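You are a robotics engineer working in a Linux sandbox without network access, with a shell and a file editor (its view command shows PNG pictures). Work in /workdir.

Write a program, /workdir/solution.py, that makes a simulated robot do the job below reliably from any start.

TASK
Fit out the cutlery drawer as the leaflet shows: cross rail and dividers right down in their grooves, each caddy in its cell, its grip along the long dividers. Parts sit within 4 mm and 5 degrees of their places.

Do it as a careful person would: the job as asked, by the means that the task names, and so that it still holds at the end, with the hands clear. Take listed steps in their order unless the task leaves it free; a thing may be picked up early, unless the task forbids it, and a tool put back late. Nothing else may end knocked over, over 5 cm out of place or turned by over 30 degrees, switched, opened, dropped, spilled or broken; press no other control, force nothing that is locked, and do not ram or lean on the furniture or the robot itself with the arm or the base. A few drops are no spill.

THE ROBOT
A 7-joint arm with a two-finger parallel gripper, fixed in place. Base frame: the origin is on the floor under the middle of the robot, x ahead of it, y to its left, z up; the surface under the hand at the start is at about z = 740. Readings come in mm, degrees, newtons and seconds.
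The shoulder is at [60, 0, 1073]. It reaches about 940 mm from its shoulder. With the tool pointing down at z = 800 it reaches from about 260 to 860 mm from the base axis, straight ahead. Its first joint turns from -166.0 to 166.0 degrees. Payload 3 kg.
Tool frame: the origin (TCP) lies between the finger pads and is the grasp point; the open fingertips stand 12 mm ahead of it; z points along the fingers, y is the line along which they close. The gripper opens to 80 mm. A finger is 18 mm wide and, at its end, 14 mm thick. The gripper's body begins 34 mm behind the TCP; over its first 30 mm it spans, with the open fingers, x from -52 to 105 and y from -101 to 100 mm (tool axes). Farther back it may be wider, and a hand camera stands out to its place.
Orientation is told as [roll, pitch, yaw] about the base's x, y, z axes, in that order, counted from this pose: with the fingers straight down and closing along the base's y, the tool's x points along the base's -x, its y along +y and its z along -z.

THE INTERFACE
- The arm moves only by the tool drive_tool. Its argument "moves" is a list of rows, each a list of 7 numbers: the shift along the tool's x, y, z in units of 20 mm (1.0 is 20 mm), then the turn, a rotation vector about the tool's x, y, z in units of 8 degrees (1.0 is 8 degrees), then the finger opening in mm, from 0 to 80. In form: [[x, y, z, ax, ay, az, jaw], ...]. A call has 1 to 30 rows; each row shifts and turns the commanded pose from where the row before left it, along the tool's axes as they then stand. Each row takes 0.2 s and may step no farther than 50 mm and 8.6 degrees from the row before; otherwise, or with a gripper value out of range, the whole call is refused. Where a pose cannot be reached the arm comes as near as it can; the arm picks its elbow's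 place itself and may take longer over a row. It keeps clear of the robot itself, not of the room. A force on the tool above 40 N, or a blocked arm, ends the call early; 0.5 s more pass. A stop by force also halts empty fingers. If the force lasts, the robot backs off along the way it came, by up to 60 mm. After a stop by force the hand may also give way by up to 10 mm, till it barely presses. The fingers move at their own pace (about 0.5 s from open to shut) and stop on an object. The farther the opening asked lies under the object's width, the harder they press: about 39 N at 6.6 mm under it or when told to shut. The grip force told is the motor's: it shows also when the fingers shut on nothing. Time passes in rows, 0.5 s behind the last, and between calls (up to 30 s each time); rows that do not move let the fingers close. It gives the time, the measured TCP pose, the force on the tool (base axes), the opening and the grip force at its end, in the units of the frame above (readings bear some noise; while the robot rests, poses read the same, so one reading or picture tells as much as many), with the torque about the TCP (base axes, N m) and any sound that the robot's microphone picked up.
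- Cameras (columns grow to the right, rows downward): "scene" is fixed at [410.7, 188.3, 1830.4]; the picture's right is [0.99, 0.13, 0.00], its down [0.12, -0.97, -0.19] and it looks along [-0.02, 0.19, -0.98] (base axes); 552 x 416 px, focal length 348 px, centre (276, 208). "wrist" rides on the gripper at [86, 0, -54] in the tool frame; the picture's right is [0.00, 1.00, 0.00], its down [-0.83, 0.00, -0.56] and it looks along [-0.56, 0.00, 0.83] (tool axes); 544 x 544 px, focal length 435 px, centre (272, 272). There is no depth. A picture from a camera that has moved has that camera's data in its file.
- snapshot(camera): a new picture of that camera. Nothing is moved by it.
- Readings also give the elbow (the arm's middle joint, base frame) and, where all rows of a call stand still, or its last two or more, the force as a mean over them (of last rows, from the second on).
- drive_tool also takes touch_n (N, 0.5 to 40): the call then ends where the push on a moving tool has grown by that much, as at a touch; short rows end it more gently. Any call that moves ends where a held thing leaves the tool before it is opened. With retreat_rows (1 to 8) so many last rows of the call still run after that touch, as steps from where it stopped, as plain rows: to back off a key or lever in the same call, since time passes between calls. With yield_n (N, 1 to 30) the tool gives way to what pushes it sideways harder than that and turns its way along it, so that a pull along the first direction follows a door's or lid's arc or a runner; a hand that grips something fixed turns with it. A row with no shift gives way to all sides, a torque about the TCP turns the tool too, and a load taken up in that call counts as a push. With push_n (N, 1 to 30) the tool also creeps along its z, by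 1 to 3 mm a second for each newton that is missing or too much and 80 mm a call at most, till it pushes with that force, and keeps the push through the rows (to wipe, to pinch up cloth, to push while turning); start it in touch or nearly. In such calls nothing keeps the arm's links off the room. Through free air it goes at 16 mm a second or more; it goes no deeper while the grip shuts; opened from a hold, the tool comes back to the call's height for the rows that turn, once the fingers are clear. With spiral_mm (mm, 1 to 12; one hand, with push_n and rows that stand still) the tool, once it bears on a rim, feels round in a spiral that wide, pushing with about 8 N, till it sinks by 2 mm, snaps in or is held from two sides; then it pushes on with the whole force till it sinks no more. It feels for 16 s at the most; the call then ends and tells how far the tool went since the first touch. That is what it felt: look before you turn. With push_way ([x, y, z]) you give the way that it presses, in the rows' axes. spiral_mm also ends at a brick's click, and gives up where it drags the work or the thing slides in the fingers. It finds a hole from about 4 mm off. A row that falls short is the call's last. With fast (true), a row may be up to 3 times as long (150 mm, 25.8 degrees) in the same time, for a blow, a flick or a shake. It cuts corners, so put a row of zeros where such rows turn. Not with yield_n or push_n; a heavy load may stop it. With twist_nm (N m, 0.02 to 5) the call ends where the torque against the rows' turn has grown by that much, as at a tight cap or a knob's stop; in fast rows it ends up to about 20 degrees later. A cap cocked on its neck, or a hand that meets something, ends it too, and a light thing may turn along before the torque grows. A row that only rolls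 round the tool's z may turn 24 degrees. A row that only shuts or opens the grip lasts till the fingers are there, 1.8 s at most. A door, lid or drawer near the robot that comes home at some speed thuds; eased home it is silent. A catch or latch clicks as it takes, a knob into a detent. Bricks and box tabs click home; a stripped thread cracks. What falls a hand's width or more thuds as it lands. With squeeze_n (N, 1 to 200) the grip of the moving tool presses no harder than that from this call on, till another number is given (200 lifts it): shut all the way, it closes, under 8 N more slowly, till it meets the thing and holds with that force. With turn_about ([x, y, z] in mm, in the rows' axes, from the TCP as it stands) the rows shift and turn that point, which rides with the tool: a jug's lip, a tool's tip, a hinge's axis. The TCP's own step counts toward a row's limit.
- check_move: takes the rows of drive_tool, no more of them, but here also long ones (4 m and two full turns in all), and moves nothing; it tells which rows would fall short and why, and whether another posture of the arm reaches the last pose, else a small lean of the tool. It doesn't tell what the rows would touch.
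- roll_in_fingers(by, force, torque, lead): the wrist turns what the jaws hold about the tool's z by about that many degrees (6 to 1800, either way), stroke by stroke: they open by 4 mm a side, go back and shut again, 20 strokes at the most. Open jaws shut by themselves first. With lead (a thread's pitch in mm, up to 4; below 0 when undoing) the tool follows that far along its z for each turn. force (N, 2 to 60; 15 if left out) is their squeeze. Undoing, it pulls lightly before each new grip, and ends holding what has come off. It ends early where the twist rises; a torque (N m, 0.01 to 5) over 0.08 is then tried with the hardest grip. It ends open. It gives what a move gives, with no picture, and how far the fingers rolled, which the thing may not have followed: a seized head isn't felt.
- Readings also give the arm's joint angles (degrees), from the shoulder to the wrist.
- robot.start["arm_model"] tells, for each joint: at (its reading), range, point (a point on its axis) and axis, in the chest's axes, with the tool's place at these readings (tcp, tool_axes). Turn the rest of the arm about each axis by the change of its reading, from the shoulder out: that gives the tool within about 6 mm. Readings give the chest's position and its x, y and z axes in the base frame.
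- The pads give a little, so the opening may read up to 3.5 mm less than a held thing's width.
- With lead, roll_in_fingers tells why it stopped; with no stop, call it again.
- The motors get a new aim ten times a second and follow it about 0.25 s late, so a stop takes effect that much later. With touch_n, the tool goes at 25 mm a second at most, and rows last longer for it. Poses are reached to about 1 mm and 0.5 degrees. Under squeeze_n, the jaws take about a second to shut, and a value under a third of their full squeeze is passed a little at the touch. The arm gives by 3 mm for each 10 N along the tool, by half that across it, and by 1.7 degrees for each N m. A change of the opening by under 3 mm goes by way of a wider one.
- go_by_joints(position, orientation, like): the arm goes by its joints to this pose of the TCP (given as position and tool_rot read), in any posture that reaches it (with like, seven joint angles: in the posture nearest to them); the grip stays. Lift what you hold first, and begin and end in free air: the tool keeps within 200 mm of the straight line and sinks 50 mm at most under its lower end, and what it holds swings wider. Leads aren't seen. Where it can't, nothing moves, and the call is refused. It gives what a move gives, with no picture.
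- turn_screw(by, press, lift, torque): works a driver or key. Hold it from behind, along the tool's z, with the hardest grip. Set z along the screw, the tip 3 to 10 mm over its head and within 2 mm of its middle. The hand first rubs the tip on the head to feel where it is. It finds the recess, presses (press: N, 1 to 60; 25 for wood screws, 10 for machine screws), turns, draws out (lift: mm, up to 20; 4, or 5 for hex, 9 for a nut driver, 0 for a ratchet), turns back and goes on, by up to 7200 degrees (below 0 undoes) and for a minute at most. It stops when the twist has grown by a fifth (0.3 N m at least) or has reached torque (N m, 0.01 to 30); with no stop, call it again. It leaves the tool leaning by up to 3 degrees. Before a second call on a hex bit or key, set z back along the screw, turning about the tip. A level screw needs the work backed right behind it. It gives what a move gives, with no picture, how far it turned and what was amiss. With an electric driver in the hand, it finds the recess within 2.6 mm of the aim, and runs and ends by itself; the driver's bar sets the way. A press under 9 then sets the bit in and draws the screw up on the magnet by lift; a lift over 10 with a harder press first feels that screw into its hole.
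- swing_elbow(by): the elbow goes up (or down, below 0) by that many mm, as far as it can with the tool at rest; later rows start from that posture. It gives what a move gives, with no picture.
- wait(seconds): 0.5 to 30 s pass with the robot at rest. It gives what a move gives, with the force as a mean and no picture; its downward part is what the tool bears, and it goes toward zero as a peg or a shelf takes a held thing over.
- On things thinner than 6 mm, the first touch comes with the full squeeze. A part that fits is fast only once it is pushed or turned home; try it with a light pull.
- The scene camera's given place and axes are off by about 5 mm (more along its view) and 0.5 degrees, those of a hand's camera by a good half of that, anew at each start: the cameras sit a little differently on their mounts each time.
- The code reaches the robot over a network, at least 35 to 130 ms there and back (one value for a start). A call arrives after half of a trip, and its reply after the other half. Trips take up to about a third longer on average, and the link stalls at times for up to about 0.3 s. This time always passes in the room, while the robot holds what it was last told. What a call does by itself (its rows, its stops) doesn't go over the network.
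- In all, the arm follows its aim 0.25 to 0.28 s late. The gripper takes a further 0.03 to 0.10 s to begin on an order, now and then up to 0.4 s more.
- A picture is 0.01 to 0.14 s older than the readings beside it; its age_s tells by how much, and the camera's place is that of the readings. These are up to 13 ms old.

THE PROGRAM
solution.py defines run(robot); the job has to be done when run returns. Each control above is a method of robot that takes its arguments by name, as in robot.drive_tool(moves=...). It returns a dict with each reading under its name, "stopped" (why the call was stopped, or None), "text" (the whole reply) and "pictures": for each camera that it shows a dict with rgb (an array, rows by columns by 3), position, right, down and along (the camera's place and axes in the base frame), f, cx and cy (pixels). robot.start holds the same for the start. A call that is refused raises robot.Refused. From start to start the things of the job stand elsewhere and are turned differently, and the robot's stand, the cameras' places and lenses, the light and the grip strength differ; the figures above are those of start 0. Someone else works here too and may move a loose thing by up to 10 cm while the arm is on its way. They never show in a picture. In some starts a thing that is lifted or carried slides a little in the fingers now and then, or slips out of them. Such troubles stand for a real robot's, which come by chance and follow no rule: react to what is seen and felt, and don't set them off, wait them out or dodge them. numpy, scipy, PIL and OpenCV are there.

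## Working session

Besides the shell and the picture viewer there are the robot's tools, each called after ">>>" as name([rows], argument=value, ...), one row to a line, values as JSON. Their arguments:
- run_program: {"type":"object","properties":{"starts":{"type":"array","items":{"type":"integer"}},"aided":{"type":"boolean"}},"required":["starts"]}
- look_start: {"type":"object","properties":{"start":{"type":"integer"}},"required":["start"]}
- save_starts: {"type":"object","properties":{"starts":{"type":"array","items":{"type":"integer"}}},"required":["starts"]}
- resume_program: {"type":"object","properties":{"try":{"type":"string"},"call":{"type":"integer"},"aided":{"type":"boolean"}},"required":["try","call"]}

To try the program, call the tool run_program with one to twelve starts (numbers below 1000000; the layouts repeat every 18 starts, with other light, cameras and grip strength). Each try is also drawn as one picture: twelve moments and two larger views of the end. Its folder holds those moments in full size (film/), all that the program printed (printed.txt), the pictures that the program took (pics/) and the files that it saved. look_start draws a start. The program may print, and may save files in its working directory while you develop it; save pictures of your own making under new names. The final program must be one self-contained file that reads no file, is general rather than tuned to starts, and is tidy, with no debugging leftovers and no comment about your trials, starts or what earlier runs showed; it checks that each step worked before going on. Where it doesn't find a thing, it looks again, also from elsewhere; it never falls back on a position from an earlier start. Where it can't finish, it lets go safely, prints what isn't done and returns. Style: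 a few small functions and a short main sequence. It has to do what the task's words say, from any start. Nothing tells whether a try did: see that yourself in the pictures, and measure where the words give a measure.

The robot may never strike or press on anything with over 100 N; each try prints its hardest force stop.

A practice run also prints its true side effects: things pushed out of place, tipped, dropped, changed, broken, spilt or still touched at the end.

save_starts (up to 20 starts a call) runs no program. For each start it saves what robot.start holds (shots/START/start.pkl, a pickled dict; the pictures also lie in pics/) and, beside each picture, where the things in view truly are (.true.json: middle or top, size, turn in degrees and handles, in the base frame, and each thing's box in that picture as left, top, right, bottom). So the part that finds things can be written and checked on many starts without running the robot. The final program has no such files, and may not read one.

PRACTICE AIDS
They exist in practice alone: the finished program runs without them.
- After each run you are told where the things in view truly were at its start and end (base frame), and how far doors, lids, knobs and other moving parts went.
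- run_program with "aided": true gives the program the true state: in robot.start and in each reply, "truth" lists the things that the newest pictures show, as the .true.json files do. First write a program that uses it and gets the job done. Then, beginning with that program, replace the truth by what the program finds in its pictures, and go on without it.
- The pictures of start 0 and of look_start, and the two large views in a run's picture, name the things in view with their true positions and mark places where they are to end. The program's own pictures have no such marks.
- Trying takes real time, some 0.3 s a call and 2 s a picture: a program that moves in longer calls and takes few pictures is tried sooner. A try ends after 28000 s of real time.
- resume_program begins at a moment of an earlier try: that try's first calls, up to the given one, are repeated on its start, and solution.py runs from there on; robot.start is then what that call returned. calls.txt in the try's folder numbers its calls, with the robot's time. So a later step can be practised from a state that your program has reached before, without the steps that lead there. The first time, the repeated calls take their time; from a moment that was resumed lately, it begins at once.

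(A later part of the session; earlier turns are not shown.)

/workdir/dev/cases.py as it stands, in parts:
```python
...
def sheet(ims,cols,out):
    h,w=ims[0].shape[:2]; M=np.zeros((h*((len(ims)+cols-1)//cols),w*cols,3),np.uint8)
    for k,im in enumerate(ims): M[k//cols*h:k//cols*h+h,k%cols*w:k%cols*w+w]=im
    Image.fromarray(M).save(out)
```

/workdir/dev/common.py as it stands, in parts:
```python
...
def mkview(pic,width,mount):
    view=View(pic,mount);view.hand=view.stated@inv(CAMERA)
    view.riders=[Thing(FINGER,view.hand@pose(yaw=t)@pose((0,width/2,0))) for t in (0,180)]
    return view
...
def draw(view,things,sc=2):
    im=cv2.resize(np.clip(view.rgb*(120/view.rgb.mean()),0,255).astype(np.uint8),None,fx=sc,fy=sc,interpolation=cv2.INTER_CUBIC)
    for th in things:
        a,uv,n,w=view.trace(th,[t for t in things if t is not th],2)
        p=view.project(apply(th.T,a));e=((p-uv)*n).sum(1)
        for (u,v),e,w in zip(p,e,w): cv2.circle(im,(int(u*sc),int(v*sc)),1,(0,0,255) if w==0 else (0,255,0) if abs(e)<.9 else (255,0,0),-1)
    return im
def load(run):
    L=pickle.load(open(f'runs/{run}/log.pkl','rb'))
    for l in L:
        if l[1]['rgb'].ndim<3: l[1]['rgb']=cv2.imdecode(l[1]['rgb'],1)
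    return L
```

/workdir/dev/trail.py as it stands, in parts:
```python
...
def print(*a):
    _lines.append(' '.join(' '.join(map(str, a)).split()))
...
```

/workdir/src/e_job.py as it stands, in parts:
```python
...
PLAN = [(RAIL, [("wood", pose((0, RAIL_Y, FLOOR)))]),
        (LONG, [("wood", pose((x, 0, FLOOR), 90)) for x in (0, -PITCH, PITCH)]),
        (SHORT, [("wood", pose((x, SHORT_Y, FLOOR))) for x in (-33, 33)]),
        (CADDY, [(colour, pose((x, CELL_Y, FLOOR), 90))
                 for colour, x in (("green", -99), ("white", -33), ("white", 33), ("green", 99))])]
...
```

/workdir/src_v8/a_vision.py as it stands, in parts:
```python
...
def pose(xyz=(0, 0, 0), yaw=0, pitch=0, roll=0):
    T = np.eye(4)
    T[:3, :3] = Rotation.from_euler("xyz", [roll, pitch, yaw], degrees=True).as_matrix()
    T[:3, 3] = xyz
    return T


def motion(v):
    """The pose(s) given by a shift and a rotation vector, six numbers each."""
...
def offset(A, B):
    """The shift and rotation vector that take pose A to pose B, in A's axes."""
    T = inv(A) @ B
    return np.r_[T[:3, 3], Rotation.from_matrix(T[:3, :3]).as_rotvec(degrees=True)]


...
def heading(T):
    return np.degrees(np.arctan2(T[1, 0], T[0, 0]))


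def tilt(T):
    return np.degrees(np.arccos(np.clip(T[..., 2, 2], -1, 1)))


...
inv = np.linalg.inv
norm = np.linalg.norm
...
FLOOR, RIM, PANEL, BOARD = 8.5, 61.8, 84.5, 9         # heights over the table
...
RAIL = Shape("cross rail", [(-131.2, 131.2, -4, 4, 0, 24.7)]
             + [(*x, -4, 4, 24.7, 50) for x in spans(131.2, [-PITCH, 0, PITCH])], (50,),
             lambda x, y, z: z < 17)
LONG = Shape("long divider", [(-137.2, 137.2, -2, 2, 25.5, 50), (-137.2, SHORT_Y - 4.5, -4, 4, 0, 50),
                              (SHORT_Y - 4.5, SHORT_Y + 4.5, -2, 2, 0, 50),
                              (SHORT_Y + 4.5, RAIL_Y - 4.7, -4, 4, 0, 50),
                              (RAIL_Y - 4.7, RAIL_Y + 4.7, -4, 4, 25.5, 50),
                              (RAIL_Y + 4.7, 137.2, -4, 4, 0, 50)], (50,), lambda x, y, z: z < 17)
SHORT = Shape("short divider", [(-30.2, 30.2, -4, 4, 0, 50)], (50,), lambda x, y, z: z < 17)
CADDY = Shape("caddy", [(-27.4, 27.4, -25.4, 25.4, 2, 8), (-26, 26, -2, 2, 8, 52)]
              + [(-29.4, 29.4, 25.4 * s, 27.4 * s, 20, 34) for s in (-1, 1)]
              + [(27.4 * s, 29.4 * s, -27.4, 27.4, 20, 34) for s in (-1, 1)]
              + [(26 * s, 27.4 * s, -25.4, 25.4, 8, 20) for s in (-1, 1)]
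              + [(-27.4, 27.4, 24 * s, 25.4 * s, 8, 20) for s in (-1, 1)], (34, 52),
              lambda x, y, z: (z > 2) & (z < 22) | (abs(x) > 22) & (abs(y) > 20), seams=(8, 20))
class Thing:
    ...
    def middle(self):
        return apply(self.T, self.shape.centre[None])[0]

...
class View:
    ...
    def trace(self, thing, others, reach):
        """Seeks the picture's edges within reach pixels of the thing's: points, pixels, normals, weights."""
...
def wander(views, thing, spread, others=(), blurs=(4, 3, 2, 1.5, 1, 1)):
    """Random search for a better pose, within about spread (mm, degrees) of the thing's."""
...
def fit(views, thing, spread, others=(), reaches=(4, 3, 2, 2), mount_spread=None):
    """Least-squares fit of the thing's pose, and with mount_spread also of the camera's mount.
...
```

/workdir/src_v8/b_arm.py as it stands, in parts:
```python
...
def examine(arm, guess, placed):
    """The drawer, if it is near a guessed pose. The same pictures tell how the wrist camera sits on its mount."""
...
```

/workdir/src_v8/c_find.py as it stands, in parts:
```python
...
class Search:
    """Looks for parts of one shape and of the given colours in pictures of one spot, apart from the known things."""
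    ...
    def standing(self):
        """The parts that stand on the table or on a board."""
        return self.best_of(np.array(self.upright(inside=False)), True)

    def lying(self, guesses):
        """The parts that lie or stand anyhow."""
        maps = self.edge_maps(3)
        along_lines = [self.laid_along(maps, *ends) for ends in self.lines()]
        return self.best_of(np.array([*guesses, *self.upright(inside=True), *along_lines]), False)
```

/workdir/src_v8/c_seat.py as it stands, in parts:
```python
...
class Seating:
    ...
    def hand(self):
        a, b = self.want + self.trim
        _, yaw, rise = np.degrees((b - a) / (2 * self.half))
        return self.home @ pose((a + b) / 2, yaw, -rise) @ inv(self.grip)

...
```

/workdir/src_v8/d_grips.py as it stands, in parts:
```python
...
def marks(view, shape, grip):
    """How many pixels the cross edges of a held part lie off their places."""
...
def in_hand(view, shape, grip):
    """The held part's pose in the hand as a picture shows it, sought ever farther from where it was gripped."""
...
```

View /tmp/m.png

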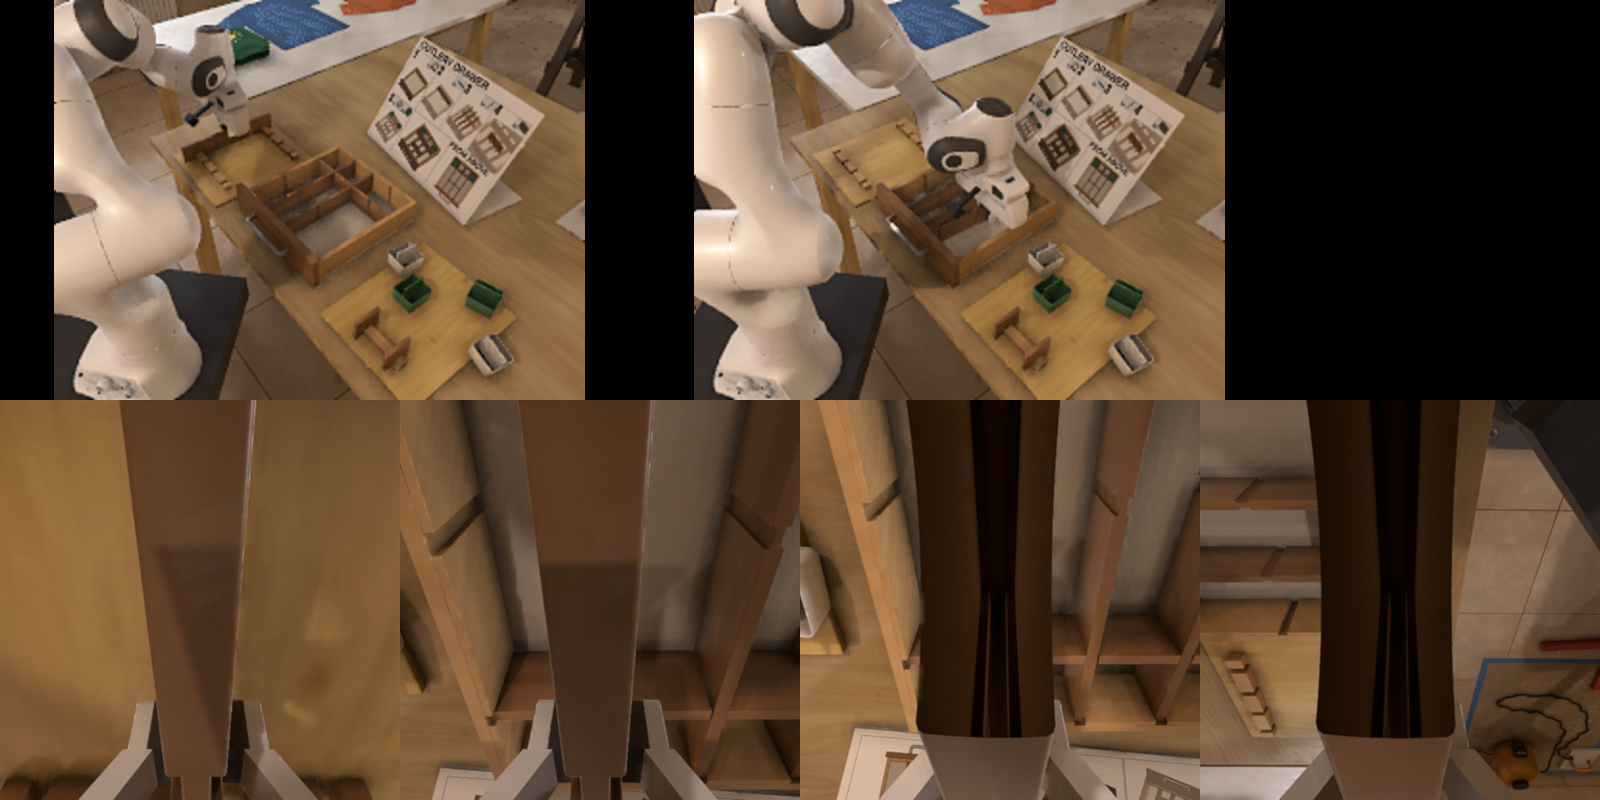

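```bash
cd /workdir; cat runs/045_start76/pics/367_wrist.json; cat > dev/frompics.py <<'EOF'
exec(open('dev/common.py').read())
def pic(run,n):
    p=json.load(open(f'runs/{run}/pics/{n:03d}_wrist.json')); p['rgb']=np.asarray(Image.open(f'runs/{run}/pics/{n:03d}_wrist.png').convert('RGB')); return p
def nums(run): return sorted(int(f.split('/')[-1].split('_')[0]) for f in glob.glob(f'runs/{run}/pics/*_wrist.png'))
def start(run,first,centre,yaw):
    class A:
        mount=np.eye(4); it=iter(first)
        def look(s,*a): return mkview(pic(run,next(s.it)),80,s.mount)
    a=A(); d=examine(a,pose((*centre,740),yaw)@pose((0,25,0)),[]); return d,a.mount
EOF
cat > /tmp/c.py <<'EOF'
exec(open('dev/frompics.py').read())
run='045_start76'
d,M=start(run,[3,6,8,11,13],(299,410),-44); print(d.T[:3,3],heading(d.T),offset(np.eye(4),M))
V=lambda n,w=80: mkview(pic(run,n),w,M)
placed=[Thing(RAIL,d.T@PLAN[0][1][0][1])]+[Thing(LONG,d.T@T) for _,T in PLAN[1][1][:2]]
for ns in ((195,197,199),(352,354,357)):
    views=[V(n) for n in ns]
    F=Search(views,LONG,['wood'],np.array([4,658,775.]),[d]+placed).standing()
    print([(p.shape.name,round(p.quality,2),p.middle(),round(heading(p.T),1)) for p in F])
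p=F[0]
F2=Search(views,LONG,['wood'],np.array([4,658,775.]),[d]+placed).lying([p.T]); print([(q.shape.name,round(q.quality,2),q.middle(),offset(p.T,q.T)) for q in F2])
ims=[draw(v,[p],1) for v in views]
v=V(360,22); p.T=pose((*p.T[:2,3],d.T[2,3]+BOARD),heading(p.T)); print(fit([v],p,[3,3,0,0,0,2],[],reaches=(8,6,4,3,2)),p.middle()); ims.append(draw(v,[p],1))
v=V(367,8); G=inv(v.hand)@p.T; print('grip',offset(np.eye(4),G),marks(v,LONG,G).values(),offset(G,in_hand(v,LONG,G))); ims.append(draw(v,[p],1))
vs=[V(371,8),V(373,8)]
for v in vs: v.riders.append(Thing(LONG,v.hand@G))
b=d.T; print(fit(vs,d,[2,2,0,0,0,1],placed,reaches=(8,5,3,2,2)),offset(b,d.T),offset(d.T,v.hand@G)); v.riders.pop(); ims.append(draw(v,[d,Thing(LONG,v.hand@G)],1))
Image.fromarray(np.vstack([np.hstack(ims[:3]),np.hstack(ims[3:])])).save('/tmp/m.png')
EOF
OMP_NUM_THREADS=1 python3 /tmp/c.py
```

```text
{"position": [-1.7, 561.9, 839.2], "right": [-0.7015, 0.7127, 0.0012], "down": [0.5912, 0.581, 0.5594], "along": [0.3979, 0.3931, -0.829], "f": 434.8, "cx": 272.0, "cy": 272.0, "age_s": 0.027}[316.5 429.1 740.3] -43.895044726306374 [ 0.2 -1.9  1.3 -0.  -0.2  0.1]
[('long divider', np.float32(0.88), array([ 38.9, 622.9, 773.2]), np.float64(44.6)), ('long divider', np.float32(0.8), array([ 74.1, 587.1, 773.8]), np.float64(44.5)), ('long divider', np.float32(0.83), array([  3.9, 658.5, 773. ]), np.float64(44.6))]
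[('long divider', np.float32(0.56), array([ 58.2, 623.4, 780.8]), np.float64(44.6))]
[('long divider', np.float32(0.82), array([ 58.5, 623.3, 790.5]), array([ 0.1, -0.1,  9.6,  0.4, -0. , -0. ]))]
0.4645537 [ 57.2 621.2 774.3]
grip [ -2.6   0.8 -35.3  -0.1  -0.1  -0. ] dict_values([]) [ 0.8  1.2 -1.2  0.  -0.7 -0. ]
0.79573953 [-0.  -0.6  0.   0.   0.  -0.1] [66.5 -5.3 84.6  0.2 -0.4 90. ]
```

View /tmp/m.png

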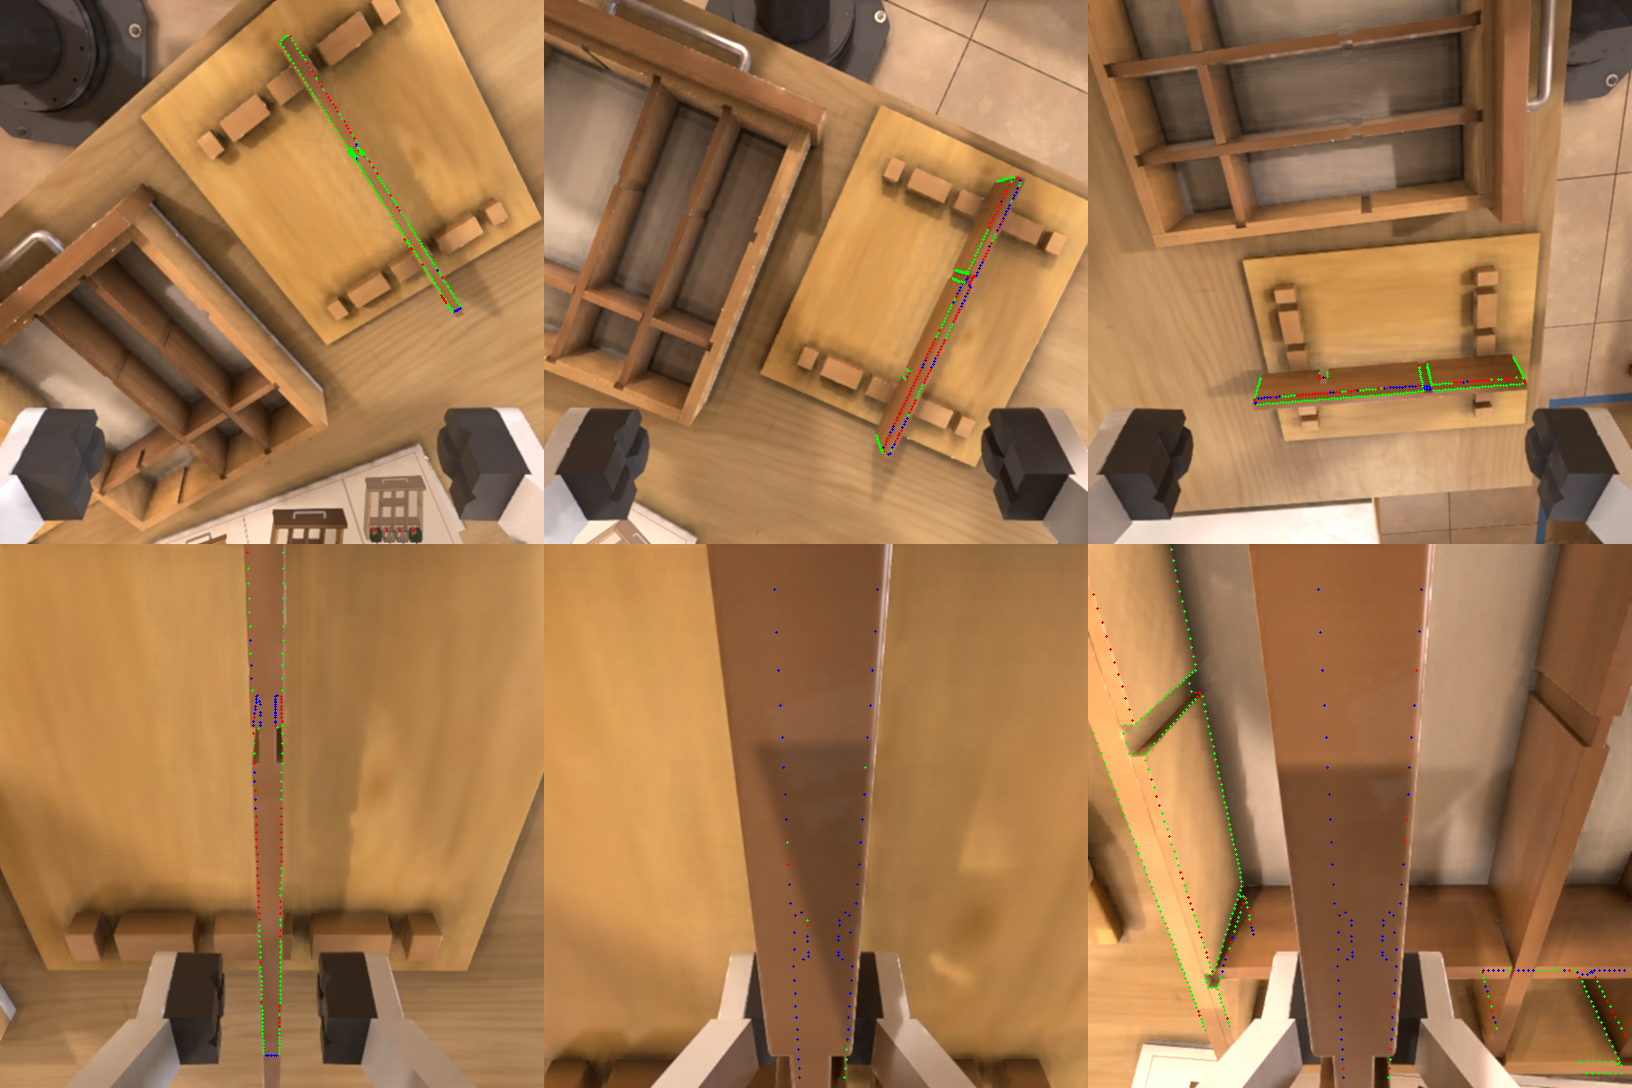

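```bash
cd /workdir; cat > /tmp/d.py <<'EOF'
import re,glob,numpy as np,collections
Q=collections.defaultdict(list); S=collections.defaultdict(list)
for f in sorted(glob.glob('runs/0[34]*/log.txt')):
    if int(f[5:8])<36: continue
    L=open(f).read().split('\n')
    for i,l in enumerate(L):
        m=re.match(r'close 1 (\w+) (\S+) \[(.*?)\]',l)
        if m and m[1]=='True' and L[i+1].startswith('PART'): Q[L[i+1].split()[1]].append((float(m[2]),f[5:16],i,m[3].split()[-1]))
        if l.startswith('seek') and ' [] ' in l[:28]:
            for m in re.finditer(r"\('(\w+)', '(\w+)', (\d+), (\d+), array\(\[(.*?)\]\), (\d+)",l): S[m[1]].append((int(m[3]),int(m[4]),f[5:16],m[5].split()[-1]))
for k,v in Q.items(): v.sort(); print(k,len(v),np.percentile([x[0] for x in v],[1,5,25,50]),v[:8])
for k,v in S.items(): v.sort(); print(k,len(v),np.percentile([x[0] for x in v],[1,5,25,50]),v[:10])
EOF
python3 /tmp/d.py
```

```text
cross 48 [0.7247 0.787  0.83   0.86  ] [(0.72, '043_start72', 12, '773.5'), (0.73, '043_start67', 53, '849.4'), (0.78, '043_start70', 193, '850.9'), (0.8, '039_start46', 51, '850.3'), (0.8, '043_start70', 53, '850.9'), (0.81, '040_start60', 12, '774.8'), (0.81, '046_start76', 23, '774.4'), (0.82, '039_start43', 19, '775.9')]
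long 122 [0.6221 0.6605 0.73   0.79  ] [(0.59, '039_start44', 57, '773.7'), (0.62, '043_start71', 164, '775.8'), (0.63, '039_start42', 105, '774.7'), (0.63, '040_start55', 148, '774.'), (0.64, '039_start42', 151, '774.7'), (0.64, '040_start58', 147, '775.1'), (0.66, '039_start43', 155, '775.9'), (0.67, '039_start40', 109, '774.5')]
short 74 [0.6541 0.73   0.83   0.87  ] [(0.53, '040_start60', 200, '774.8'), (0.7, '039_start43', 240, '775.9'), (0.71, '043_start65', 388, '774.4'), (0.73, '039_start42', 202, '774.7'), (0.73, '043_start71', 268, '851.3'), (0.74, '040_start51', 194, '773.9'), (0.77, '039_start50', 239, '773.9'), (0.77, '046_start76', 426, '774.4')]
caddy 140 [0.55   0.6095 0.74   0.785 ] [(0.51, '039_start43', 348, '772.9'), (0.55, '039_start42', 312, '769.3'), (0.55, '046_start82', 677, '775.8'), (0.56, '046_start76', 727, '773.3'), (0.6, '039_start42', 352, '764.6'), (0.6, '039_start46', 390, '777.'), (0.6, '043_start71', 431, '775.6'), (0.61, '040_start51', 380, '772.6')]
lo 156 [73.95 81.   86.   90.  ] [(68, 46, '039_start43', '775.7'), (69, 44, '039_start43', '776.'), (78, 44, '039_start48', '773.'), (79, 47, '043_start72', '772.6'), (80, 49, '039_start44', '773.9'), (80, 51, '039_start43', '774.3'), (81, 46, '040_start51', '772.9'), (81, 51, '038_start29', '774.8'), (81, 52, '040_start58', '775.2'), (82, 43, '043_start69', '772.7')]
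cr 44 [76.   77.15 82.75 87.  ] [(76, 56, '039_start48', '774.2'), (76, 56, '040_start51', '773.9'), (77, 55, '039_start49', '775.1'), (78, 54, '039_start43', '775.7'), (78, 55, '039_start44', '774.2'), (78, 56, '043_start66', '774.8'), (80, 55, '043_start72', '773.1'), (80, 57, '039_start46', '776.'), (81, 55, '040_start62', '774.4'), (81, 58, '040_start57', '774.4')]
sh 71 [69.  75.5 80.  85. ] [(69, 42, '043_start69', '773.9'), (69, 50, '039_start43', '775.7'), (74, 42, '039_start43', '777.1'), (75, 48, '040_start56', '775.6'), (76, 39, '040_start51', '774.9'), (76, 40, '039_start48', '774.7'), (77, 40, '040_start57', '774.9'), (77, 46, '043_start67', '773.4'), (78, 40, '039_start44', '774.3'), (78, 41, '040_start54', '773.3')]
ca 152 [59. 61. 67. 71.] [(57, 64, '039_start43', '776.8'), (59, 56, '039_start48', '775.2'), (59, 58, '039_start43', '778.5'), (59, 58, '043_start71', '778.'), (59, 60, '039_start42', '776.9'), (59, 63, '040_start51', '776.2'), (60, 59, '039_start45', '778.1'), (61, 58, '043_start71', '776.5'), (61, 60, '043_start65', '775.2'), (61, 64, '039_start46', '778.')]
```

```bash
cd /workdir; ls runs/0[34]*/log.pkl | wc -l; ls runs/039*/log.pkl runs/04[06]*/log.pkl | wc -l; cat > /tmp/e.py <<'EOF'
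exec(open('dev/common.py').read())
import re
def one(f):
    run=f.split('/')[1]; L=load(run); T=[l for l in open(f'runs/{run}/log.txt').read().split('\n') if not l.startswith('@')]
    SH={'cross':RAIL,'long':LONG,'short':SHORT,'caddy':CADDY}; out=[]
    for i,l in enumerate(T):
        if l.startswith('PART'): shape=SH[l.split()[1]]; turn=False
        if l.startswith('turn'): turn=True
        if l.startswith('grip') and not turn and T[i+1].startswith('#') and shape is not CADDY:
            G=motion([float(x) for x in re.findall(r'\[(.*?)\]',l)[1].split()]); e=L[int(T[i+1][1:])]; v=mkview(e[1],e[2],e[3])
            p=Thing(shape,v.hand@G); q=fit([v],p,[0,1,0,0,0,0],reaches=(10,6,4)); G=inv(v.hand)@p.T
            m=np.array([*marks(v,shape,G).values()]); a,uv,n,w=v.trace(p,(),8)
            out.append('%s %d/%.0f/%.0f'%(shape.name[0],len(m),np.median(abs(m)) if len(m) else -1,100*(w>0.3).mean())+(' %s'%offset(G,in_hand(v,shape,G))[[0,2,4]] if len(m)<2 else ''))
    print(run[-2:],'  '.join(out),flush=True)
import multiprocessing as mp
with mp.Pool(2) as P: P.map(one,sorted(glob.glob('runs/039*/log.pkl')+glob.glob('runs/04[06]*/log.pkl')),1)
EOF
OMP_NUM_THREADS=1 python3 /tmp/e.py
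```

```text
54
25
40 c 6/2/100  l 4/3/100  l 4/2/100  l 4/2/100  s 6/1/100  s 6/1/100
39 c 6/1/100  c 6/1/100  l 0/-1/29 [-2.6 -0.5  1.5]  l 4/2/100  l 4/1/100  s 6/2/100  s 6/2/100
41 c 6/3/100  l 4/0/100  l 4/3/100  l 4/4/100  s 6/3/100  s 6/2/100
42 c 6/3/100  l 4/2/100  l 4/3/100  l 4/0/100  s 6/2/100  s 6/3/100
43 c 6/6/100  l 4/1/100  l 4/2/100  l 8/0/100  s 6/2/100  s 6/1/100
45 c 6/5/100  l 4/3/100  l 4/3/100  l 4/7/100  s 6/2/100  s 6/2/100
44 c 6/4/100  l 4/5/100  l 4/4/100  l 4/5/100  l 4/3/100  s 6/2/100  s 6/2/100
46 c 6/2/100  c 6/3/100  l 4/1/100  l 4/6/100  l 4/1/100  s 6/3/100  s 6/2/100
47 c 6/2/100  c 6/4/100  l 4/2/100  l 4/7/100  l 4/4/100  s 6/4/100  s 6/1/100
48 c 6/7/100  l 4/4/100  l 4/2/100  l 4/3/100  s 6/3/100  s 6/3/100
49 c 6/1/100  l 4/4/100  l 4/3/100  l 4/5/100  s 6/3/100  s 6/2/100
51 c 6/2/100  l 4/4/100  l 4/3/100  l 4/4/100  s 6/1/100  s 6/2/100
50 c 6/4/100  l 4/5/100  l 4/3/100  l 4/3/100  s 6/1/100  s 6/1/100
52 c 6/3/100  c 6/6/100  l 4/3/100  l 4/2/100  l 4/2/100  s 6/0/100  s 6/1/100
53 c 6/4/100  l 4/1/100  l 4/2/100  l 4/2/100  s 6/2/100  s 6/1/100
56 c 6/2/100  l 4/2/100  l 4/1/100  l 4/2/100  s 6/1/100  s 6/0/100
55 c 6/3/100  l 4/5/100  l 4/6/100  l 0/-1/100 [-0.  -0.6  0.2]  s 6/3/100  s 6/1/100
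57 c 6/2/100  l 4/1/100  l 4/2/100  l 4/2/100  s 6/3/100  s 6/2/100
58 c 6/1/100  l 4/5/100  l 4/4/100  l 4/5/100  s 6/3/100  s 6/1/100
59 c 6/3/100  c 6/2/100  l 4/3/100  l 4/1/100  l 4/2/100  s 6/1/100  s 6/2/100
60 c 6/1/100  l 4/0/100  l 4/4/100  l 4/2/100  s 6/1/100  s 6/2/100  s 6/2/100
61 c 6/3/100  l 4/0/100  l 4/3/100  l 8/1/100  s 6/0/100  s 6/1/100
62 c 6/6/100  l 4/1/100  l 4/1/100  l 4/2/100  s 6/1/100  s 6/1/100
76 c 6/1/100  l 4/1/100  l 4/1/100  l 4/2/100  s 6/2/100  s 6/2/100
82 c 6/0/100  l 4/5/100  l 4/6/100  l 4/2/100  s 6/1/100  s 6/1/100
```

```bash
cd /workdir; cat > dev/sheet.py <<'EOF'
# usage: sheet.py run cols size  snapshot-call-numbers...
import sys,glob
from PIL import Image,ImageDraw
run,cols,size=sys.argv[1],int(sys.argv[2]),int(sys.argv[3])
calls=[int(l.split()[0]) for l in open(f'runs/{run}/calls.txt') if 'snapshot' in l]
fs=sorted((f for f in glob.glob(f'runs/{run}/pics/*.png') if not f.split('/')[-1].startswith('000_')),key=lambda f:int(f.split('/')[-1].split('_')[0]))
by=dict(zip(calls,fs)); want=[int(a) for a in sys.argv[4:]]
o=Image.new('RGB',(cols*size,size*((len(want)-1)//cols+1)))
for i,c in enumerate(want):
    im=Image.open(by[c]).convert('RGB').resize((size,size)); ImageDraw.Draw(im).text((3,3),f'{c} {by[c].split("/")[-1]}',fill=(255,255,0)); o.paste(im,(i%cols*size,i//cols*size))
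o.save('/tmp/m.png'); print([by[c].split('/')[-1].split('_')[0] for c in want])
EOF
python3 dev/sheet.py 045_start82 4 360 872 874 905 907 909 915 917 919 1045 1047 1051 1053
```

```text
['932', '934', '966', '968', '970', '976', '978', '980', '1109', '1111', '1116', '1118']
```

View /tmp/m.png

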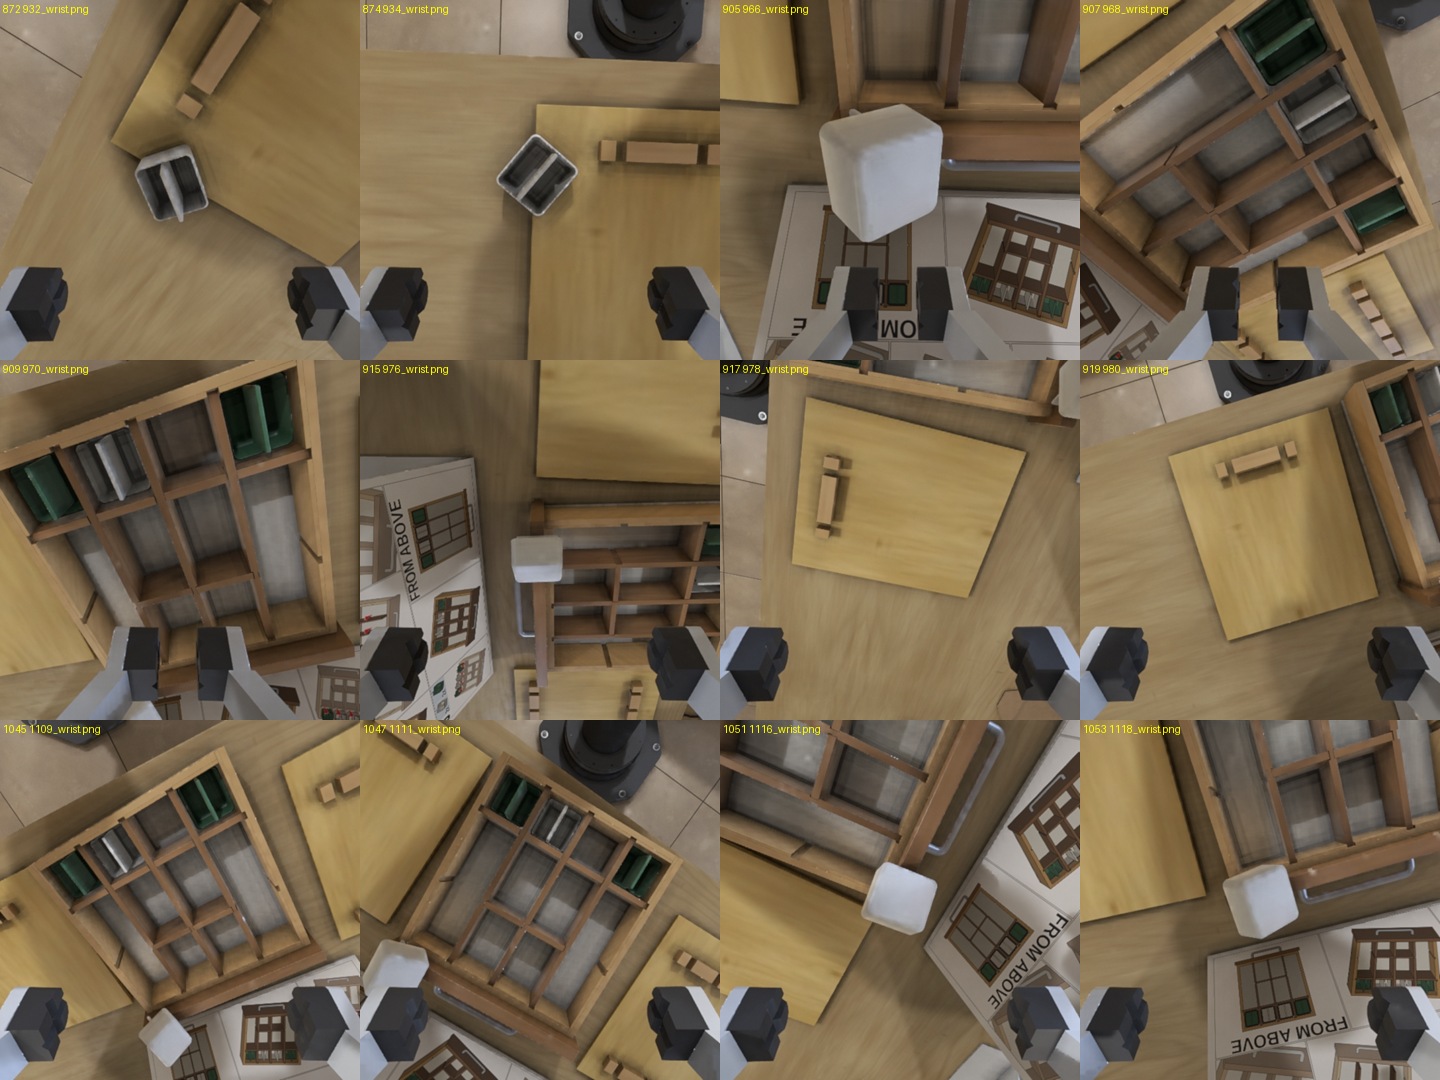

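```bash
cd /workdir; python3 dev/sheet.py 045_start82 4 360 3 5 7 9 11 708 710 712 714 759 767 777 779 781 784 828 872 874 876 905 911 913 915 1051 1053 1055; sed -n '876,906p' runs/045_start82/calls.txt | awk '{printf "%s:%s ",$1,$2}'; ls runs/045_start82/film
```

```text
['003', '006', '008', '011', '013', '764', '766', '768', '770', '816', '824', '834', '837', '839', '842', '887', '932', '934', '936', '966', '972', '974', '976', '1116', '1118', '1120']
876:1402.6 877:1403.4 878:1403.5 879:1403.6 880:1407.0 881:1409.2 882:1412.0 883:1414.3 884:1415.5 885:1418.4 886:1419.8 887:1423.0 888:1427.6 889:1429.8 890:1432.0 891:1435.1 892:1437.7 893:1440.7 894:1441.9 895:1443.1 896:1444.3 897:1447.6 898:1449.0 899:1450.8 900:1453.0 901:1455.0 902:1458.0 903:1461.3 904:1462.5 905:1462.6 906:1465.3 00_0s.png
01_54s.png
02_104s.png
03_179s.png
04_288s.png
05_450s.png
06_690s.png
07_852s.png
08_1052s.png
09_1296s.png
10_1598s.png
11_1908s.png
```

```bash
cd /workdir; cat > /tmp/c.py <<'EOF'
exec(open('dev/frompics.py').read())
run='045_start82'
d,M=start(run,[3,6,8,11,13],(347,510),139); print(d.T[:3,3],heading(d.T),offset(np.eye(4),M))
V=lambda n,w=80: mkview(pic(run,n),w,M)
placed=[Thing(s,d.T@T) for s,sl in PLAN[:3] for _,T in sl]
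show=lambda F: [print('  ',p.colour,round(float(p.quality),2),round(float(p.rating),2),p.middle(),round(float(tilt(p.T)))) for p in F]
views=[V(n) for n in (834,837,839)]
spot=np.array([520,329,775.])
F=Search(views,CADDY,['green','white'],spot,[d]+placed).standing(); show(F)
for c in ('green','white'):
    print(c); F2=Search(views,CADDY,[c],spot,[d]+placed+F).lying([]); show(F2)
ims=[draw(v,F+F2,1) for v in views]
p=min(F+F2,key=lambda p:norm(p.middle()-[585,152,775]))
views=[V(n) for n in (932,934,936)]
seen=Thing(CADDY.whole if tilt(p.T)>16 else CADDY,p.T)
wander(views,seen,[2,2,2,3,3,3],[],blurs=(3.5,2.75,2,1.5,1,1)); print(fit(views,seen,[3,3,3,5,5,5],[],reaches=(3,2,2)),seen.middle(),tilt(seen.T))
ims+=[draw(v,[seen],1) for v in views]
Image.fromarray(np.vstack([np.hstack(ims[:3]),np.hstack(ims[3:])])).save('/tmp/m.png')
EOF
OMP_NUM_THREADS=1 python3 /tmp/c.py
```

```text
[331.3 490.5 740.3] 139.6031479482913 [-0.8 -1.1  1.3 -0.2  0.5 -0.4]
   white 0.83 0.58 [568.4 394.5 776.8] 0
   green 0.7 0.57 [678.3 297.9 777.3] 1
green
   green 0.62 0.31 [337.5 350.4 773. ] 71
white
   white 0.64 0.34 [587.7 153.3 765. ] 129
0.4855681 [585.8 156.1 763.2] 130.50046294685907
```

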